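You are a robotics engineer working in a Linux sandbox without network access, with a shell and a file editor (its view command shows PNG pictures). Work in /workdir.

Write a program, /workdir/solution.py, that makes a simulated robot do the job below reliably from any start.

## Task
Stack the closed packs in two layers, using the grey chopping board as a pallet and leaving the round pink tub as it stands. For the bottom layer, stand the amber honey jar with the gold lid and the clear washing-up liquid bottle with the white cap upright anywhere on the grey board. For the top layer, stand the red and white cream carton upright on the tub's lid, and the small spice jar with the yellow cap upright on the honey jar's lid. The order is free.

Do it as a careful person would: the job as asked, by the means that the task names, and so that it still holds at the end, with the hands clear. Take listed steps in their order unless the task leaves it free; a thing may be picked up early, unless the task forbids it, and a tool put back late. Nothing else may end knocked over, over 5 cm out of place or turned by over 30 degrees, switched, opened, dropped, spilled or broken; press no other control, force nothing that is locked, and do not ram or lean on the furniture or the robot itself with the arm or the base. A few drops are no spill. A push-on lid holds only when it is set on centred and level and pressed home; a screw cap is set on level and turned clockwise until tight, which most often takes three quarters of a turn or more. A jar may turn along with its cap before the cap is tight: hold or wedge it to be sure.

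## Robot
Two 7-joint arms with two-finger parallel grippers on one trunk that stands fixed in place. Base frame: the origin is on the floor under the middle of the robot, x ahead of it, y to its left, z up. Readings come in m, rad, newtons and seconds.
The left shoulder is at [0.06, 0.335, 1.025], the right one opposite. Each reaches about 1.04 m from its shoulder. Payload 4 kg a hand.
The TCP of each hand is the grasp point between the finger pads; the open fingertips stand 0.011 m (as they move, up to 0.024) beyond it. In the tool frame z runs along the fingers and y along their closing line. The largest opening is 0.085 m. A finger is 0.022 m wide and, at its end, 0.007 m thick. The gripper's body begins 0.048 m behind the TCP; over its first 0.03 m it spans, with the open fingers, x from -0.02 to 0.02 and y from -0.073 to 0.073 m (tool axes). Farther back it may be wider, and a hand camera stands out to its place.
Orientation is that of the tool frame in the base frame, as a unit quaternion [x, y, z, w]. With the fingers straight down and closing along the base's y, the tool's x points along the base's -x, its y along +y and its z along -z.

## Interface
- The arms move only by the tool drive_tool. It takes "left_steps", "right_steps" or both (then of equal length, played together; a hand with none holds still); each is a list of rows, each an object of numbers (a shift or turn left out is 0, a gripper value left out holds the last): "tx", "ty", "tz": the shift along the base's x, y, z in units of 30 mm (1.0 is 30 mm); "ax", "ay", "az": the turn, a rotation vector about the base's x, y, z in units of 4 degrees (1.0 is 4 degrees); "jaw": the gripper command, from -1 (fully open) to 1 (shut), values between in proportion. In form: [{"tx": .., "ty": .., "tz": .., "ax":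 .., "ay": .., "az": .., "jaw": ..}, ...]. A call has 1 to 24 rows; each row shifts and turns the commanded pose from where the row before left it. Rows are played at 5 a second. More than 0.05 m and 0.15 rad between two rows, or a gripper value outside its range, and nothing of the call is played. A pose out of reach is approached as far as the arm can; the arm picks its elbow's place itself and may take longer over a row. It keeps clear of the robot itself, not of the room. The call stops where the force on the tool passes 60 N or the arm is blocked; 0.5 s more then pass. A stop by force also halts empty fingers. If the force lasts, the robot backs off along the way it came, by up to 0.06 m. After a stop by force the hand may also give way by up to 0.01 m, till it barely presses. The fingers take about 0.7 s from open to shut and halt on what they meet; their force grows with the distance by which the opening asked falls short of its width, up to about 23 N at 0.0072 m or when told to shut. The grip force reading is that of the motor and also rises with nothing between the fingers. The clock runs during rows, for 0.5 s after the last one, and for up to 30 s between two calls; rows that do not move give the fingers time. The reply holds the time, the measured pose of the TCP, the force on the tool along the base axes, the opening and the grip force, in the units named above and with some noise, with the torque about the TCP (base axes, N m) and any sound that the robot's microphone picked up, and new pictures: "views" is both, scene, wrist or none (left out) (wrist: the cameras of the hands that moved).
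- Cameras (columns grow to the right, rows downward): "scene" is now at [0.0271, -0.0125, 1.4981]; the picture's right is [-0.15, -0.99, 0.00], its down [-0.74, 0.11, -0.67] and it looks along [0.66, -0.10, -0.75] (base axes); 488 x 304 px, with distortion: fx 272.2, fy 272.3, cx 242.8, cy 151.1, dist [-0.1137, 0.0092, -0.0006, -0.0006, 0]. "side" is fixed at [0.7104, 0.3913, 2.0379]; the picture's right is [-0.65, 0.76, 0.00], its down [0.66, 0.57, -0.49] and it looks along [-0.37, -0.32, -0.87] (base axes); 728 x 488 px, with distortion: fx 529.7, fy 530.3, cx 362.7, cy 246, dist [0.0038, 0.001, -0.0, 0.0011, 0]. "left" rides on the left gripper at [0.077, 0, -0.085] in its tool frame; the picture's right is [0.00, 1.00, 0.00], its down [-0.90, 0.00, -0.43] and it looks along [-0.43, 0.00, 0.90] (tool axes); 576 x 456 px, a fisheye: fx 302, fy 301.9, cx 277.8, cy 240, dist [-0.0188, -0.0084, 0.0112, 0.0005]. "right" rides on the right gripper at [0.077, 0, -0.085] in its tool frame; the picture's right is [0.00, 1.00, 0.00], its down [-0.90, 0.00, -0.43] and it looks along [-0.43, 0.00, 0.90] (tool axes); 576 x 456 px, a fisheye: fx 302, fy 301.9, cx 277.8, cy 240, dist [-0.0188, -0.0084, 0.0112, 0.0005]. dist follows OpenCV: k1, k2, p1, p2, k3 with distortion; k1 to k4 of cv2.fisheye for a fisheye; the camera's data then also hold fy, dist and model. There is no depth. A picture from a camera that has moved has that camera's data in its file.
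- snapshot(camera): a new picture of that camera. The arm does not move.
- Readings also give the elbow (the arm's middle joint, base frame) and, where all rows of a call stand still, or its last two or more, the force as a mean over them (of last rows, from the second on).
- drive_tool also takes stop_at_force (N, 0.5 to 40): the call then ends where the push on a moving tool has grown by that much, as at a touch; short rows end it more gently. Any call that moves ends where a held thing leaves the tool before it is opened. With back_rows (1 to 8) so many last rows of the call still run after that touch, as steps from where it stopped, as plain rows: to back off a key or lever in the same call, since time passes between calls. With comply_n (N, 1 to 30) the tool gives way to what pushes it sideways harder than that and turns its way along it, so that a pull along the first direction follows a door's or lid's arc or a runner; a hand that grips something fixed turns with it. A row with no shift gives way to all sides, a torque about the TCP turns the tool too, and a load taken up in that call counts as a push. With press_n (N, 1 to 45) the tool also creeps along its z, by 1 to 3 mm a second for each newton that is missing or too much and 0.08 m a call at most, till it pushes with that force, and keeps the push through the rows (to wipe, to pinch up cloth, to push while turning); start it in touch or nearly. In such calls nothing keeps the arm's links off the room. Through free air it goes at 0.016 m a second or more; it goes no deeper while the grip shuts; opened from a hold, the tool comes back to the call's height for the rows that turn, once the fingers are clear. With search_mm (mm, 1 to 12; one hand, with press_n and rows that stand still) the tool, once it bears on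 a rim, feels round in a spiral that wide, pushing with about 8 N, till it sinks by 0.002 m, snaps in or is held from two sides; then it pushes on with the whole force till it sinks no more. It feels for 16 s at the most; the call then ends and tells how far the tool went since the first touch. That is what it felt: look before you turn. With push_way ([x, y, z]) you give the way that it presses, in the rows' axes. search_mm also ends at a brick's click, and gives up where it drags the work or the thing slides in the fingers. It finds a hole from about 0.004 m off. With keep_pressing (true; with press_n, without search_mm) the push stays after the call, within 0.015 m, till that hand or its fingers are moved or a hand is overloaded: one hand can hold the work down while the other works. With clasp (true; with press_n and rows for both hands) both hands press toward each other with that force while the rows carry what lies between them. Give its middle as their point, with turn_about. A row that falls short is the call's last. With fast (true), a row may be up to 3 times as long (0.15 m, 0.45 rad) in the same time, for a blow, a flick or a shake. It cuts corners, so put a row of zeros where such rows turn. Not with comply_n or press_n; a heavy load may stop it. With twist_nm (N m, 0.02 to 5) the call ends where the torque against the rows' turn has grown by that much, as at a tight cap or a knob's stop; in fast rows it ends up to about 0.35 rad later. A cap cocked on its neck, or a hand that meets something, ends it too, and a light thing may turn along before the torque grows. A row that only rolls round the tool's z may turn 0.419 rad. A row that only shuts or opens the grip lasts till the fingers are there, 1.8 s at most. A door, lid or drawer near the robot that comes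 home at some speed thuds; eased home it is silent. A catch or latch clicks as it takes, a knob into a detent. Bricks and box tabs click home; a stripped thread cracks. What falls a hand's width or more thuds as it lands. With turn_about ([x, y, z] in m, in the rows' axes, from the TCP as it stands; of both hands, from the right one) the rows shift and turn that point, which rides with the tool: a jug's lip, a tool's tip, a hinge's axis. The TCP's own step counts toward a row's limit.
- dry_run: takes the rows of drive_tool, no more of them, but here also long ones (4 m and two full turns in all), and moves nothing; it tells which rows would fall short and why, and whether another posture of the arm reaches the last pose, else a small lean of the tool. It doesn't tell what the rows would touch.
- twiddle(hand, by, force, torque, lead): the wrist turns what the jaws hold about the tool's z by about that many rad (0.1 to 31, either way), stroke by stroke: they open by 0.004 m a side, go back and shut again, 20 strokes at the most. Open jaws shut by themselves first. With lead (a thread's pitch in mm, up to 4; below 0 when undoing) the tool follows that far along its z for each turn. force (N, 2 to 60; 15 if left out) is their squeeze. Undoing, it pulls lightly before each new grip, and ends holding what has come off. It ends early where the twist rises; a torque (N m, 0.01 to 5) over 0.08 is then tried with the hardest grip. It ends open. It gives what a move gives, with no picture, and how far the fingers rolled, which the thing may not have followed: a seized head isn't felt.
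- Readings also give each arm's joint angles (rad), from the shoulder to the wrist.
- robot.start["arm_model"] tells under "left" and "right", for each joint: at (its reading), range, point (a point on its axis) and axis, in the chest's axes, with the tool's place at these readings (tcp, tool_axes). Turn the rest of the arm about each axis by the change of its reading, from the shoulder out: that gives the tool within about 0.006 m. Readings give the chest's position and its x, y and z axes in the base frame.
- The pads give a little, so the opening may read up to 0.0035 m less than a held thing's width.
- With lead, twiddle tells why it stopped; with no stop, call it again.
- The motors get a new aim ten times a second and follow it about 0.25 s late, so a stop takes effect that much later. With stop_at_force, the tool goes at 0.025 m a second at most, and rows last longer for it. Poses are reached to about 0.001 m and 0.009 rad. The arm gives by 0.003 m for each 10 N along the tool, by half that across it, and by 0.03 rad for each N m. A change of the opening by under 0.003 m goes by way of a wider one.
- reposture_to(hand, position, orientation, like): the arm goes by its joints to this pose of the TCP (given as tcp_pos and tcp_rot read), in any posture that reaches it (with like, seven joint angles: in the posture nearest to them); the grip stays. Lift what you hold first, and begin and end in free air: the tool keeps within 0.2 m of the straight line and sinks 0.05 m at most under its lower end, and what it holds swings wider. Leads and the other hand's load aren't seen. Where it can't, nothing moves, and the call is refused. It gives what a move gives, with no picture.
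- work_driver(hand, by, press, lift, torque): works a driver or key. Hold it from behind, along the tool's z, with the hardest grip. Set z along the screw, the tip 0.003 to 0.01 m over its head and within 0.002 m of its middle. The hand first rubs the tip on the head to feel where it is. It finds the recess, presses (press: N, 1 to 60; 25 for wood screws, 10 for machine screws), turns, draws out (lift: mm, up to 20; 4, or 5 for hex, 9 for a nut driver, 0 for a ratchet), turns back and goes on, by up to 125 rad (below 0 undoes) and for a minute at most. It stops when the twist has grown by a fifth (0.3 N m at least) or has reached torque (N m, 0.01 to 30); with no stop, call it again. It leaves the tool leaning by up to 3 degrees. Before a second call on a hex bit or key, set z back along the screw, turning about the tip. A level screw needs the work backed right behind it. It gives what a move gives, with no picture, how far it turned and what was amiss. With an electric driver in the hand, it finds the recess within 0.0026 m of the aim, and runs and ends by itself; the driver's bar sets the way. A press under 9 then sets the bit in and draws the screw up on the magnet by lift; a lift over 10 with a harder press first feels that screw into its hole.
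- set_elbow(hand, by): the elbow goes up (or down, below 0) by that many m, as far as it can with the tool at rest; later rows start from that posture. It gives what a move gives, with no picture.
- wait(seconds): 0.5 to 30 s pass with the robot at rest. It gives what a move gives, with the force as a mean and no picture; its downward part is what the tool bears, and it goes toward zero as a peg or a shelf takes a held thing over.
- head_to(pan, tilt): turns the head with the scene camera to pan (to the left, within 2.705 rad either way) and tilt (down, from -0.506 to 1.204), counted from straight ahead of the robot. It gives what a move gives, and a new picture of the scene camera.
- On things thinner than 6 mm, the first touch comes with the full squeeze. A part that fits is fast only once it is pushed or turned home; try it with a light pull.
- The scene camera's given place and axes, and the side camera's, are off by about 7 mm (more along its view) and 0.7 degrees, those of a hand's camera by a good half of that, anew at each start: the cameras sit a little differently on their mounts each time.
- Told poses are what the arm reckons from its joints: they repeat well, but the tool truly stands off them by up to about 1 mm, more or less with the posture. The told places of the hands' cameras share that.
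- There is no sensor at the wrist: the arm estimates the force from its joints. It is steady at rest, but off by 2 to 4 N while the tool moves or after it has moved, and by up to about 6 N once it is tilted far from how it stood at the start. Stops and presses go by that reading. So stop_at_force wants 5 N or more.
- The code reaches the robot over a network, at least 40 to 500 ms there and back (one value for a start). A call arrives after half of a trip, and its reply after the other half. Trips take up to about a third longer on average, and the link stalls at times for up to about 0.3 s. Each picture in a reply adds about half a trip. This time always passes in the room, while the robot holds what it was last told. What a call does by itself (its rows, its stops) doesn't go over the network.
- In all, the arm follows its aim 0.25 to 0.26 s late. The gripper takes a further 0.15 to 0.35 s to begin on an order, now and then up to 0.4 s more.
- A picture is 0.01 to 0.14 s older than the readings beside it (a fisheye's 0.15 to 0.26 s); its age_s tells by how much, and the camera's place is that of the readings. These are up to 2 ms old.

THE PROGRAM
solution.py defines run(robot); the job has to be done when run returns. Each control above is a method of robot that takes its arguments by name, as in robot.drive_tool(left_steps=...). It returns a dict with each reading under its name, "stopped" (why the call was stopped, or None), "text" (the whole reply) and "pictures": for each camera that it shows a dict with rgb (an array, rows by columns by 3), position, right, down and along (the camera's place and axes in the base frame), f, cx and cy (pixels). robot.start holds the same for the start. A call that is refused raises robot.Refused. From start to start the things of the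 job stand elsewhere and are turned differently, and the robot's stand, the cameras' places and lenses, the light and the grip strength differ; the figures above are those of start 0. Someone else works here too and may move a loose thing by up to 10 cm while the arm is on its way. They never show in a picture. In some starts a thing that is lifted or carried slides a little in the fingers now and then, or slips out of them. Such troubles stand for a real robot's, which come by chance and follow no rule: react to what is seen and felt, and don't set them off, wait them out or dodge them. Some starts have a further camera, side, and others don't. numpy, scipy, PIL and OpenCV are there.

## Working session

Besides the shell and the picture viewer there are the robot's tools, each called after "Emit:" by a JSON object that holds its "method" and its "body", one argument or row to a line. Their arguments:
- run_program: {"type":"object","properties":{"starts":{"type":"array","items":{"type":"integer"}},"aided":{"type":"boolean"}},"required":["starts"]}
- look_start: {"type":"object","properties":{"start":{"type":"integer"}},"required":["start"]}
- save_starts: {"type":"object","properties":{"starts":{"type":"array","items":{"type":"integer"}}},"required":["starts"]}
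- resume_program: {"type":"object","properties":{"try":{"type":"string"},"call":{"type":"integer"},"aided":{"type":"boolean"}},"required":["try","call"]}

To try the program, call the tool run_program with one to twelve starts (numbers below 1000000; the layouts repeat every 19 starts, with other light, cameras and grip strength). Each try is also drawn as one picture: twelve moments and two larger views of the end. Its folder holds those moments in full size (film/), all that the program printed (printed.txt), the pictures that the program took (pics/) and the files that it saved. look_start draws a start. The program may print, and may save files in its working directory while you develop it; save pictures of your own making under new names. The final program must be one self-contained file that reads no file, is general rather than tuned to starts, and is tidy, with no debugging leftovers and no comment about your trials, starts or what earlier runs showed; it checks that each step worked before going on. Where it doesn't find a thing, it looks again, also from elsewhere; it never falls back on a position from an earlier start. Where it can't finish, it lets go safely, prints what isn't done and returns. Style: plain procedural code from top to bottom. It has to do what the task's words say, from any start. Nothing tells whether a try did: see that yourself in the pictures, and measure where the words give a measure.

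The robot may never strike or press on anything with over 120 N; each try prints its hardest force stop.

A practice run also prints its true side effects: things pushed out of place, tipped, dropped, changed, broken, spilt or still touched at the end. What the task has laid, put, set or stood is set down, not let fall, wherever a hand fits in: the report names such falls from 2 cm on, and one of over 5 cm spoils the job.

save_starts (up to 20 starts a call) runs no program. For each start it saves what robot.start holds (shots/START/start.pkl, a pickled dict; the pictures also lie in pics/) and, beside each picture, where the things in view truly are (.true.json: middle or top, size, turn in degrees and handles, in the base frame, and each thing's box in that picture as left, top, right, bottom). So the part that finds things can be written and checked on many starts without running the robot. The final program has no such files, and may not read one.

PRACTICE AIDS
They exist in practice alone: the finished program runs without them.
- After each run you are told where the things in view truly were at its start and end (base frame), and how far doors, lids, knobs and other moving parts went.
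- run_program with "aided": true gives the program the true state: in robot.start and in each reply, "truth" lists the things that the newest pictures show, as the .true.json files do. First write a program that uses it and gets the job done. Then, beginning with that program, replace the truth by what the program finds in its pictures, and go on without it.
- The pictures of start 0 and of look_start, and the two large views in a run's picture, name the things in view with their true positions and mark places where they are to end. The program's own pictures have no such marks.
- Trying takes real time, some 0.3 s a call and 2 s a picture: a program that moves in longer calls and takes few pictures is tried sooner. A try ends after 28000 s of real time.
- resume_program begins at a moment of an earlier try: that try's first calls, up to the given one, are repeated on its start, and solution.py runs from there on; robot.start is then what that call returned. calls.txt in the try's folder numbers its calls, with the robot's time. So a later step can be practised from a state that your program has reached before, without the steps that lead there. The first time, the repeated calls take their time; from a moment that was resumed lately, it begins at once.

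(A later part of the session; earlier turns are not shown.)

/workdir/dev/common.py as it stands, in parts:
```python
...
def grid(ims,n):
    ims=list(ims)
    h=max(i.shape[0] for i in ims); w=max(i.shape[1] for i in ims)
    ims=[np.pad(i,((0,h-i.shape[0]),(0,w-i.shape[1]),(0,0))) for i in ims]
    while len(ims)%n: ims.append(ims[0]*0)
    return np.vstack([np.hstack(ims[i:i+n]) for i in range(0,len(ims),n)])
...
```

View /workdir/runs/018_start91/film.png

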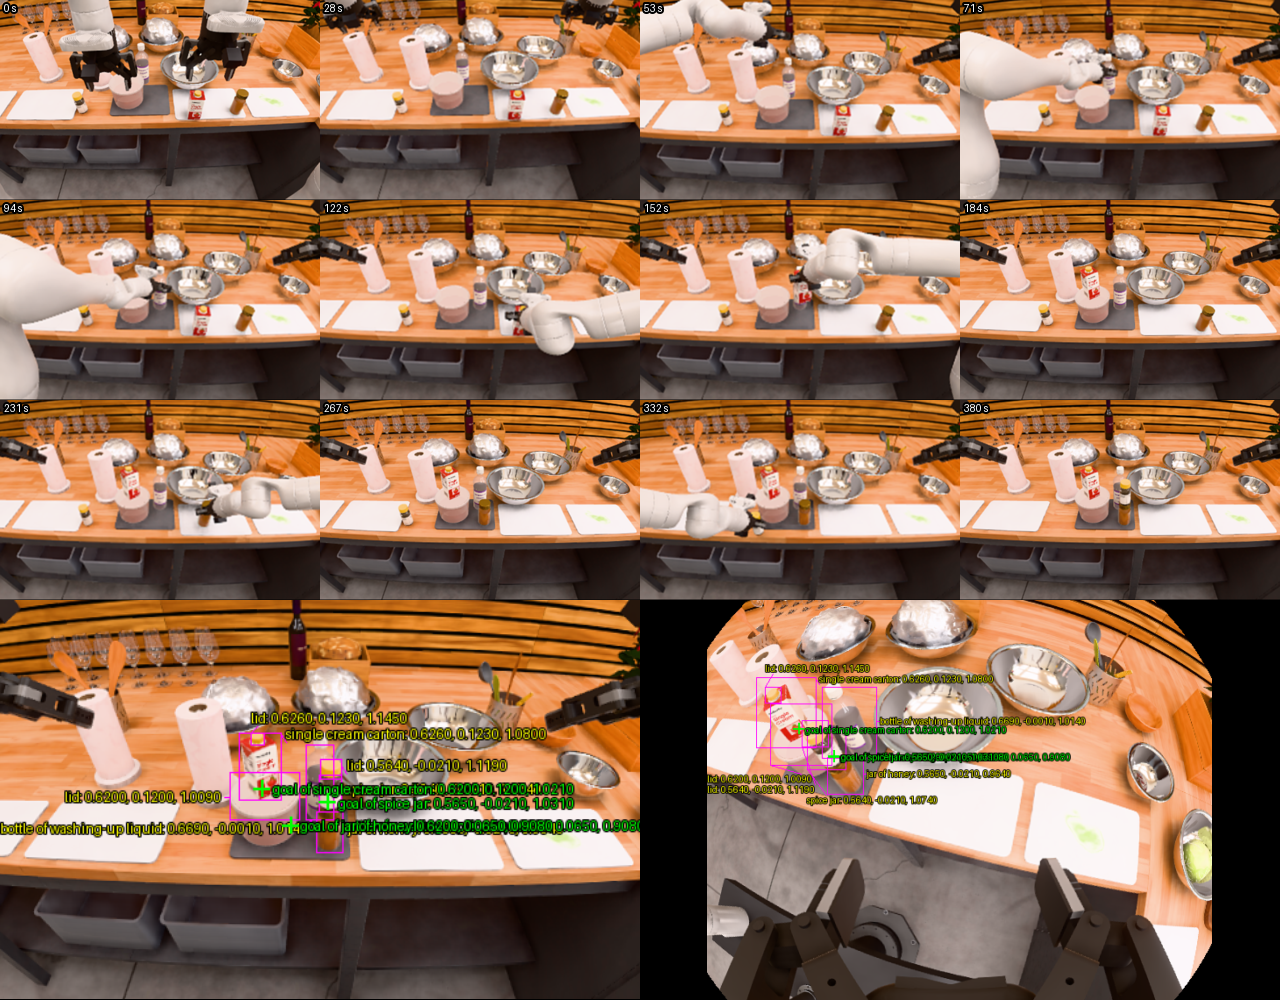

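Emit:
{"method": "run_program", "body": {
  "starts": [103,104,105,106,107,108,109,110,111,112,113,114]
}}

```text
start 103: the program ran to its end; ended at 359 s after 211 calls; force stops 0; side effects: none; picture: runs/019_start103/film.png
truly, at the start (base frame, m): bottle of washing-up liquid middle [0.773, 0.075, 1.006], turned -120.0 degrees; grey chopping board top [0.62, 0.065, 0.908], turned -90.0 degrees; jar of honey middle [0.522, -0.359, 0.964], turned -151.0 degrees; single cream carton middle [0.561, -0.191, 0.974], turned -7.0 degrees; lid middle [0.62, 0.12, 1.009], turned -90.0 degrees; spice jar middle [0.554, 0.317, 0.95], turned 142.0 degrees; lid middle [0.561, -0.191, 1.039], turned -7.0 degrees; lid middle [0.522, -0.359, 1.017], turned -151.0 degrees; lid middle [0.554, 0.317, 0.994], turned 142.0 degrees; tub of beetroot dip middle [0.62, 0.12, 0.959], turned -90.0 degrees; second board on the long bench middle [0.587, -0.25, 0.904], turned -90.0 degrees; grey chopping board middle [0.62, 0.065, 0.904], turned -90.0 degrees; lid middle [0.773, 0.075, 1.107], turned -120.0 degrees
truly, at the end (base frame, m): bottle of washing-up liquid middle [0.667, -0.002, 1.014], turned -134.0 degrees; jar of honey middle [0.561, -0.023, 0.964], turned -109.0 degrees; single cream carton middle [0.62, 0.121, 1.08], turned 39.0 degrees; lid middle [0.62, 0.12, 1.009], turned -90.0 degrees; spice jar middle [0.559, -0.023, 1.074], turned 105.0 degrees; lid middle [0.62, 0.121, 1.145], turned 39.0 degrees; lid middle [0.559, -0.023, 1.119], turned 105.0 degrees
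All four packs stand in place.

start 104: the program ran to its end; ended at 389 s after 212 calls; force stops 0; side effects: none; picture: runs/019_start104/film.png
truly, at the start (base frame, m): bottle of washing-up liquid middle [0.726, 0.083, 1.006], turned -150.0 degrees; jar of honey middle [0.463, -0.268, 0.964], turned 97.0 degrees; single cream carton middle [0.475, -0.164, 0.974], turned -54.0 degrees; lid middle [0.57, 0.12, 1.009], turned -90.0 degrees; spice jar middle [0.5, 0.323, 0.95], turned -130.0 degrees; lid middle [0.475, -0.164, 1.039], turned -54.0 degrees; lid middle [0.463, -0.268, 1.017], turned 97.0 degrees; lid middle [0.5, 0.323, 0.994], turned -130.0 degrees; far board on the long bench middle [0.55, 0.53, 0.904], turned -90.0 degrees; second board on the long bench middle [0.537, -0.25, 0.904], turned -90.0 degrees
truly, at the end (base frame, m): bottle of washing-up liquid middle [0.618, -0.001, 1.014], turned -150.0 degrees; jar of honey middle [0.515, -0.021, 0.964], turned 142.0 degrees; single cream carton middle [0.572, 0.12, 1.08], turned -22.0 degrees; lid middle [0.57, 0.12, 1.009], turned -90.0 degrees; spice jar middle [0.513, -0.02, 1.074], turned -146.0 degrees; lid middle [0.572, 0.12, 1.145], turned -22.0 degrees; lid middle [0.513, -0.02, 1.119], turned -146.0 degrees; far kitchen roll middle [0.699, 0.276, 1.035], turned 60.0 degrees; lid middle [0.618, -0.001, 1.115], turned -150.0 degrees; lid middle [0.515, -0.021, 1.017], turned 142.0 degrees
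All four packs stand in place.

start 105: the program ran to its end; ended at 404 s after 208 calls; force stops 0; side effects: none; picture: runs/019_start105/film.png
truly, at the start (base frame, m): bottle of washing-up liquid middle [0.782, 0.002, 1.006], turned 90.0 degrees; jar of honey middle [0.527, -0.364, 0.964], turned -77.0 degrees; single cream carton middle [0.554, -0.276, 0.974], turned 169.0 degrees; lid middle [0.62, 0.07, 1.009], turned -90.0 degrees; spice jar middle [0.53, 0.247, 0.95], turned -57.0 degrees; lid middle [0.554, -0.276, 1.039], turned 169.0 degrees; lid middle [0.53, 0.247, 0.994], turned -57.0 degrees; lid middle [0.527, -0.364, 1.017], turned -77.0 degrees; tub of beetroot dip middle [0.62, 0.07, 0.959], turned -90.0 degrees; grey chopping board middle [0.62, 0.015, 0.904], turned -90.0 degrees; second board on the long bench middle [0.587, -0.3, 0.904], turned -90.0 degrees; lid middle [0.782, 0.002, 1.107], turned 90.0 degrees; far kitchen roll middle [0.749, 0.226, 1.035], turned 60.0 degrees
truly, at the end (base frame, m): bottle of washing-up liquid middle [0.669, -0.053, 1.014], turned 82.0 degrees; jar of honey middle [0.567, -0.073, 0.964], turned -46.0 degrees; single cream carton middle [0.622, 0.068, 1.08], turned 125.0 degrees; lid middle [0.62, 0.07, 1.009], turned -90.0 degrees; spice jar middle [0.567, -0.074, 1.074], turned -85.0 degrees; lid middle [0.567, -0.074, 1.119], turned -85.0 degrees; lid middle [0.622, 0.068, 1.145], turned 125.0 degrees; lid middle [0.567, -0.073, 1.017], turned -46.0 degrees; lid middle [0.669, -0.053, 1.115], turned 82.0 degrees
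All four packs stand in place.

start 106: the program ran to its end; ended at 389 s after 205 calls; force stops 0; side effects: none; picture: runs/019_start106/film.png
truly, at the start (base frame, m): bottle of washing-up liquid middle [0.726, 0.117, 1.006], turned 139.0 degrees; jar of honey middle [0.485, -0.286, 0.964], turned -54.0 degrees; single cream carton middle [0.478, -0.145, 0.974], turned -160.0 degrees; lid middle [0.57, 0.12, 1.009], turned -90.0 degrees; spice jar middle [0.49, 0.326, 0.95], turned -113.0 degrees; lid middle [0.478, -0.145, 1.039], turned -160.0 degrees; lid middle [0.485, -0.286, 1.017], turned -54.0 degrees; lid middle [0.49, 0.326, 0.994], turned -113.0 degrees; tub of beetroot dip middle [0.57, 0.12, 0.959], turned -90.0 degrees; second board on the long bench middle [0.537, -0.25, 0.904], turned -90.0 degrees; grey chopping board middle [0.57, 0.065, 0.904], turned -90.0 degrees; lid middle [0.726, 0.117, 1.107], turned 139.0 degrees; far kitchen roll middle [0.699, 0.276, 1.035], turned 60.0 degrees
truly, at the end (base frame, m): bottle of washing-up liquid middle [0.619, -0.001, 1.014], turned 116.0 degrees; jar of honey middle [0.515, -0.021, 0.964], turned -16.0 degrees; single cream carton middle [0.571, 0.121, 1.08], turned -138.0 degrees; lid middle [0.57, 0.12, 1.009], turned -90.0 degrees; spice jar middle [0.514, -0.02, 1.074], turned -135.0 degrees; lid middle [0.571, 0.121, 1.145], turned -138.0 degrees; lid middle [0.514, -0.02, 1.119], turned -135.0 degrees; far kitchen roll middle [0.699, 0.276, 1.035], turned 60.0 degrees; lid middle [0.619, -0.001, 1.115], turned 116.0 degrees; lid middle [0.515, -0.021, 1.017], turned -16.0 degrees
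All four packs stand in place.

start 107: the program ran to its end; ended at 346 s after 205 calls; force stops 0; side effects: none; picture: runs/019_start107/film.png
truly, at the start (base frame, m): bottle of washing-up liquid middle [0.78, 0.018, 1.006], turned 78.0 degrees; jar of honey middle [0.527, -0.311, 0.964], turned 41.0 degrees; single cream carton middle [0.541, -0.198, 0.974], turned 170.0 degrees; lid middle [0.62, 0.07, 1.009], turned -90.0 degrees; spice jar middle [0.534, 0.198, 0.95], turned -81.0 degrees; lid middle [0.541, -0.198, 1.039], turned 170.0 degrees; lid middle [0.534, 0.198, 0.994], turned -81.0 degrees; lid middle [0.527, -0.311, 1.017], turned 41.0 degrees; tub of beetroot dip middle [0.62, 0.07, 0.959], turned -90.0 degrees; grey chopping board middle [0.62, 0.015, 0.904], turned -90.0 degrees; second board on the long bench middle [0.587, -0.3, 0.904], turned -90.0 degrees; lid middle [0.78, 0.018, 1.107], turned 78.0 degrees; far kitchen roll middle [0.749, 0.226, 1.035], turned 60.0 degrees
truly, at the end (base frame, m): bottle of washing-up liquid middle [0.668, -0.048, 1.014], turned 70.0 degrees; jar of honey middle [0.568, -0.071, 0.964], turned 71.0 degrees; single cream carton middle [0.62, 0.07, 1.08], turned -155.0 degrees; lid middle [0.62, 0.07, 1.009], turned -90.0 degrees; spice jar middle [0.569, -0.073, 1.074], turned -112.0 degrees; lid middle [0.569, -0.073, 1.119], turned -112.0 degrees; lid middle [0.62, 0.07, 1.145], turned -155.0 degrees; lid middle [0.568, -0.071, 1.017], turned 71.0 degrees; lid middle [0.668, -0.048, 1.115], turned 70.0 degrees
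The spice has slid in the fingers; standing it down to grip it again.
All four packs stand in place.

start 108: the program ran to its end; ended at 367 s after 218 calls; force stops 0; side effects: none; picture: runs/019_start108/film.png
truly, at the start (base frame, m): bottle of washing-up liquid middle [0.891, 0.018, 1.006], turned 99.0 degrees; grey chopping board top [0.62, 0.065, 0.908], turned -90.0 degrees; jar of honey middle [0.533, -0.283, 0.964], turned -155.0 degrees; single cream carton middle [0.516, -0.162, 0.974], turned 72.0 degrees; lid middle [0.62, 0.12, 1.009], turned -90.0 degrees; spice jar middle [0.581, 0.326, 0.95], turned 1.0 degrees; lid middle [0.516, -0.162, 1.039], turned 72.0 degrees; lid middle [0.533, -0.283, 1.017], turned -155.0 degrees; lid middle [0.581, 0.326, 0.994], turned 1.0 degrees; tub of beetroot dip middle [0.62, 0.12, 0.959], turned -90.0 degrees; second board on the long bench middle [0.587, -0.25, 0.904], turned -90.0 degrees; grey chopping board middle [0.62, 0.065, 0.904], turned -90.0 degrees
truly, at the end (base frame, m): bottle of washing-up liquid middle [0.668, -0.001, 1.014], turned 95.0 degrees; jar of honey middle [0.569, -0.021, 0.964], turned -130.0 degrees; single cream carton middle [0.626, 0.118, 1.08], turned 69.0 degrees; lid middle [0.62, 0.12, 1.009], turned -90.0 degrees; spice jar middle [0.569, -0.022, 1.074], turned -33.0 degrees; lid middle [0.626, 0.118, 1.145], turned 69.0 degrees; lid middle [0.569, -0.022, 1.119], turned -33.0 degrees
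All four packs stand in place.

start 109: the program ran to its end; ended at 349 s after 200 calls; force stops 0; side effects: none; picture: runs/019_start109/film.png
truly, at the start (base frame, m): bottle of washing-up liquid middle [0.822, 0.126, 1.006], turned -95.0 degrees; grey chopping board top [0.67, 0.065, 0.908], turned -90.0 degrees; jar of honey middle [0.611, -0.229, 0.964], turned 4.0 degrees; single cream carton middle [0.6, -0.12, 0.974], turned 7.0 degrees; lid middle [0.67, 0.12, 1.009], turned -90.0 degrees; spice jar middle [0.556, 0.319, 0.95], turned -113.0 degrees; lid middle [0.6, -0.12, 1.039], turned 7.0 degrees; lid middle [0.611, -0.229, 1.017], turned 4.0 degrees; lid middle [0.556, 0.319, 0.994], turned -113.0 degrees; second board on the long bench middle [0.637, -0.25, 0.904], turned -90.0 degrees; tub of beetroot dip middle [0.67, 0.12, 0.959], turned -90.0 degrees
truly, at the end (base frame, m): bottle of washing-up liquid middle [0.717, -0.005, 1.014], turned -117.0 degrees; grey chopping board top [0.67, 0.065, 0.908], turned -90.0 degrees; jar of honey middle [0.612, -0.021, 0.964], turned 22.0 degrees; single cream carton middle [0.672, 0.121, 1.08], turned 36.0 degrees; lid middle [0.67, 0.12, 1.009], turned -90.0 degrees; spice jar middle [0.61, -0.02, 1.074], turned -144.0 degrees; lid middle [0.672, 0.121, 1.145], turned 36.0 degrees; lid middle [0.61, -0.02, 1.119], turned -144.0 degrees
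All four packs stand in place.

start 110: the program ran to its end; ended at 307 s after 211 calls; force stops 0; side effects: none; picture: runs/019_start110/film.png
truly, at the start (base frame, m): bottle of washing-up liquid middle [0.758, 0.056, 1.006], turned -78.0 degrees; grey chopping board top [0.62, 0.065, 0.908], turned -90.0 degrees; jar of honey middle [0.528, -0.364, 0.964], turned -144.0 degrees; single cream carton middle [0.512, -0.169, 0.974], turned 86.0 degrees; lid middle [0.62, 0.12, 1.009], turned -90.0 degrees; spice jar middle [0.556, 0.326, 0.95], turned 6.0 degrees; lid middle [0.512, -0.169, 1.039], turned 86.0 degrees; lid middle [0.528, -0.364, 1.017], turned -144.0 degrees; lid middle [0.556, 0.326, 0.994], turned 6.0 degrees; tub of beetroot dip middle [0.62, 0.12, 0.959], turned -90.0 degrees; grey chopping board middle [0.62, 0.065, 0.904], turned -90.0 degrees; lid middle [0.758, 0.056, 1.107], turned -78.0 degrees; second board on the long bench middle [0.587, -0.25, 0.904], turned -90.0 degrees
truly, at the end (base frame, m): bottle of washing-up liquid middle [0.668, 0.001, 1.014], turned -85.0 degrees; grey chopping board top [0.62, 0.065, 0.908], turned -90.0 degrees; jar of honey middle [0.567, -0.018, 0.964], turned -109.0 degrees; single cream carton middle [0.621, 0.12, 1.08], turned 124.0 degrees; lid middle [0.62, 0.12, 1.009], turned -90.0 degrees; spice jar middle [0.566, -0.019, 1.074], turned -28.0 degrees; lid middle [0.621, 0.12, 1.145], turned 124.0 degrees; lid middle [0.566, -0.019, 1.119], turned -28.0 degrees
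All four packs stand in place.

start 111: the program ran to its end; ended at 336 s after 212 calls; force stops 0; side effects: none; picture: runs/019_start111/film.png
truly, at the start (base frame, m): bottle of washing-up liquid middle [0.839, 0.026, 1.006], turned 75.0 degrees; jar of honey middle [0.59, -0.347, 0.964], turned -42.0 degrees; single cream carton middle [0.586, -0.191, 0.974], turned -54.0 degrees; lid middle [0.67, 0.12, 1.009], turned -90.0 degrees; spice jar middle [0.579, 0.336, 0.95], turned -95.0 degrees; lid middle [0.586, -0.191, 1.039], turned -54.0 degrees; lid middle [0.59, -0.347, 1.017], turned -42.0 degrees; lid middle [0.579, 0.336, 0.994], turned -95.0 degrees; tub of beetroot dip middle [0.67, 0.12, 0.959], turned -90.0 degrees; second board on the long bench middle [0.637, -0.25, 0.904], turned -90.0 degrees
truly, at the end (base frame, m): bottle of washing-up liquid middle [0.717, -0.003, 1.014], turned 70.0 degrees; jar of honey middle [0.616, -0.021, 0.964], turned -12.0 degrees; single cream carton middle [0.67, 0.12, 1.08], turned -19.0 degrees; lid middle [0.67, 0.12, 1.009], turned -90.0 degrees; spice jar middle [0.616, -0.022, 1.074], turned -128.0 degrees; lid middle [0.67, 0.12, 1.145], turned -19.0 degrees; lid middle [0.616, -0.022, 1.119], turned -128.0 degrees
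All four packs stand in place.

start 112: the program ran to its end; ended at 349 s after 229 calls; force stops 0; side effects: none; picture: runs/019_start112/film.png
truly, at the start (base frame, m): bottle of washing-up liquid middle [0.78, 0.074, 1.006], turned -28.0 degrees; grey chopping board top [0.62, 0.065, 0.908], turned -90.0 degrees; jar of honey middle [0.567, -0.368, 0.964], turned -161.0 degrees; single cream carton middle [0.553, -0.145, 0.974], turned 126.0 degrees; lid middle [0.62, 0.12, 1.009], turned -90.0 degrees; spice jar middle [0.497, 0.309, 0.95], turned -82.0 degrees; lid middle [0.553, -0.145, 1.039], turned 126.0 degrees; lid middle [0.497, 0.309, 0.994], turned -82.0 degrees; lid middle [0.567, -0.368, 1.017], turned -161.0 degrees; tub of beetroot dip middle [0.62, 0.12, 0.959], turned -90.0 degrees; second board on the long bench middle [0.587, -0.25, 0.904], turned -90.0 degrees; grey chopping board middle [0.62, 0.065, 0.904], turned -90.0 degrees; lid middle [0.78, 0.074, 1.107], turned -28.0 degrees
truly, at the end (base frame, m): bottle of washing-up liquid middle [0.668, 0.0, 1.014], turned -22.0 degrees; grey chopping board top [0.62, 0.065, 0.908], turned -90.0 degrees; jar of honey middle [0.564, -0.02, 0.964], turned -133.0 degrees; single cream carton middle [0.623, 0.122, 1.08], turned 160.0 degrees; lid middle [0.62, 0.12, 1.009], turned -90.0 degrees; spice jar middle [0.564, -0.02, 1.074], turned -99.0 degrees; lid middle [0.623, 0.122, 1.145], turned 160.0 degrees; lid middle [0.564, -0.02, 1.119], turned -99.0 degrees
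The honey has slid in the fingers; standing it down to grip it again.
The honey has slid in the fingers; standing it down to grip it again.
All four packs stand in place.

start 113: the program ran to its end; ended at 487 s after 223 calls; force stops 0; side effects: none; picture: runs/019_start113/film.png
truly, at the start (base frame, m): bottle of washing-up liquid middle [0.834, 0.004, 1.006], turned 144.0 degrees; jar of honey middle [0.595, -0.42, 0.964], turned -22.0 degrees; single cream carton middle [0.587, -0.209, 0.974], turned 55.0 degrees; lid middle [0.67, 0.07, 1.009], turned -90.0 degrees; spice jar middle [0.576, 0.259, 0.95], turned 112.0 degrees; lid middle [0.587, -0.209, 1.039], turned 55.0 degrees; lid middle [0.576, 0.259, 0.994], turned 112.0 degrees; lid middle [0.595, -0.42, 1.017], turned -22.0 degrees; tub of beetroot dip middle [0.67, 0.07, 0.959], turned -90.0 degrees; grey chopping board middle [0.67, 0.015, 0.904], turned -90.0 degrees
truly, at the end (base frame, m): bottle of washing-up liquid middle [0.718, -0.053, 1.014], turned 136.0 degrees; jar of honey middle [0.614, -0.071, 0.964], turned 12.0 degrees; single cream carton middle [0.672, 0.07, 1.08], turned 67.0 degrees; lid middle [0.67, 0.07, 1.009], turned -90.0 degrees; spice jar middle [0.615, -0.071, 1.074], turned 95.0 degrees; lid middle [0.615, -0.071, 1.119], turned 95.0 degrees; lid middle [0.672, 0.07, 1.145], turned 67.0 degrees
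The honey has slid in the fingers; standing it down to grip it again.
All four packs stand in place.

start 114: the program ran to its end; ended at 357 s after 205 calls; force stops 0; side effects: none; picture: runs/019_start114/film.png
truly, at the start (base frame, m): bottle of washing-up liquid middle [0.754, 0.097, 1.006], turned -83.0 degrees; grey chopping board top [0.57, 0.065, 0.908], turned -90.0 degrees; jar of honey middle [0.49, -0.374, 0.964], turned -129.0 degrees; single cream carton middle [0.489, -0.137, 0.974], turned 5.0 degrees; lid middle [0.57, 0.12, 1.009], turned -90.0 degrees; spice jar middle [0.516, 0.247, 0.95], turned 179.0 degrees; lid middle [0.489, -0.137, 1.039], turned 5.0 degrees; lid middle [0.516, 0.247, 0.994], turned 179.0 degrees; lid middle [0.49, -0.374, 1.017], turned -129.0 degrees; tub of beetroot dip middle [0.57, 0.12, 0.959], turned -90.0 degrees; grey chopping board middle [0.57, 0.065, 0.904], turned -90.0 degrees; second board on the long bench middle [0.537, -0.25, 0.904], turned -90.0 degrees; far kitchen roll middle [0.699, 0.276, 1.035], turned 60.0 degrees; lid middle [0.754, 0.097, 1.107], turned -83.0 degrees
truly, at the end (base frame, m): bottle of washing-up liquid middle [0.619, -0.002, 1.014], turned -101.0 degrees; jar of honey middle [0.517, -0.02, 0.964], turned -99.0 degrees; single cream carton middle [0.57, 0.122, 1.08], turned 41.0 degrees; lid middle [0.57, 0.12, 1.009], turned -90.0 degrees; spice jar middle [0.517, -0.02, 1.074], turned 172.0 degrees; lid middle [0.57, 0.122, 1.145], turned 41.0 degrees; lid middle [0.517, -0.02, 1.119], turned 172.0 degrees; far kitchen roll middle [0.699, 0.276, 1.035], turned 60.0 degrees; lid middle [0.619, -0.002, 1.115], turned -101.0 degrees; lid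 middle [0.517, -0.02, 1.017], turned -99.0 degrees
All four packs stand in place.
```

```bash
cd /workdir; cmp solution.py dev/main.py && cmp solution.py runs/019_start114/solution.py && echo same; cd dev && python - <<'EOF'
import glob,cv2
from common import grid
ims=[]
for s in range(91,115):
    d=glob.glob(f'../runs/01[89]_start{s}')[0]
    f=sorted(glob.glob(d+'/pics/*_scene.png'),key=lambda f:int(f.split('/')[-1].split('_')[0]))[-1]
    im=cv2.resize(cv2.imread(f)[70:235,150:300],None,fx=1.2,fy=1.2,interpolation=cv2.INTER_CUBIC)
    cv2.putText(im,str(s),(4,16),0,.55,(255,0,0),2); ims.append(im)
cv2.imwrite('/tmp/a.png',grid(ims,8))
EOF
```

```text
same
```

View /tmp/a.png

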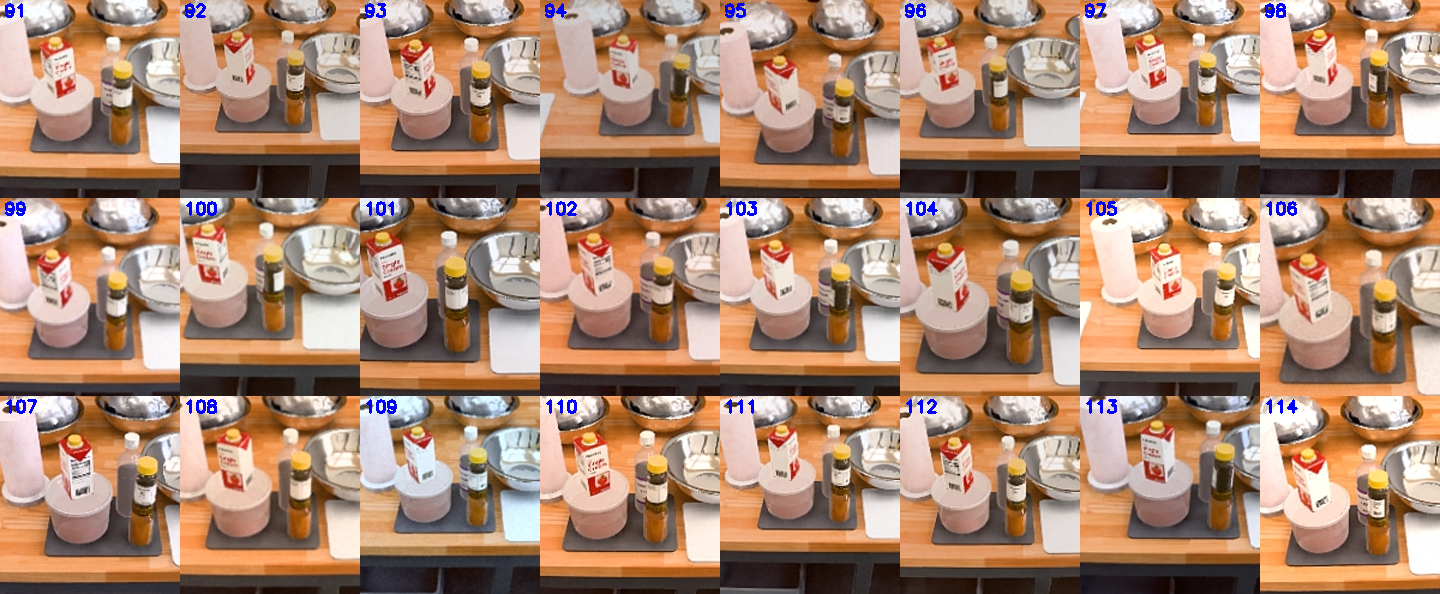

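```bash
cd /workdir && cmp solution.py dev/main.py && echo identical && python3 -m py_compile solution.py && echo compiles && wc -l solution.py && grep -nE "open\(|pickle|np\.load|imread|imwrite|truth|\.save\(" solution.py; grep -nE "^(import|from) " solution.py
```

```text
identical
compiles
874 solution.py
8:import cv2
9:import numpy as np
10:from scipy.optimize import least_squares
11:from scipy.spatial.transform import Rotation
```

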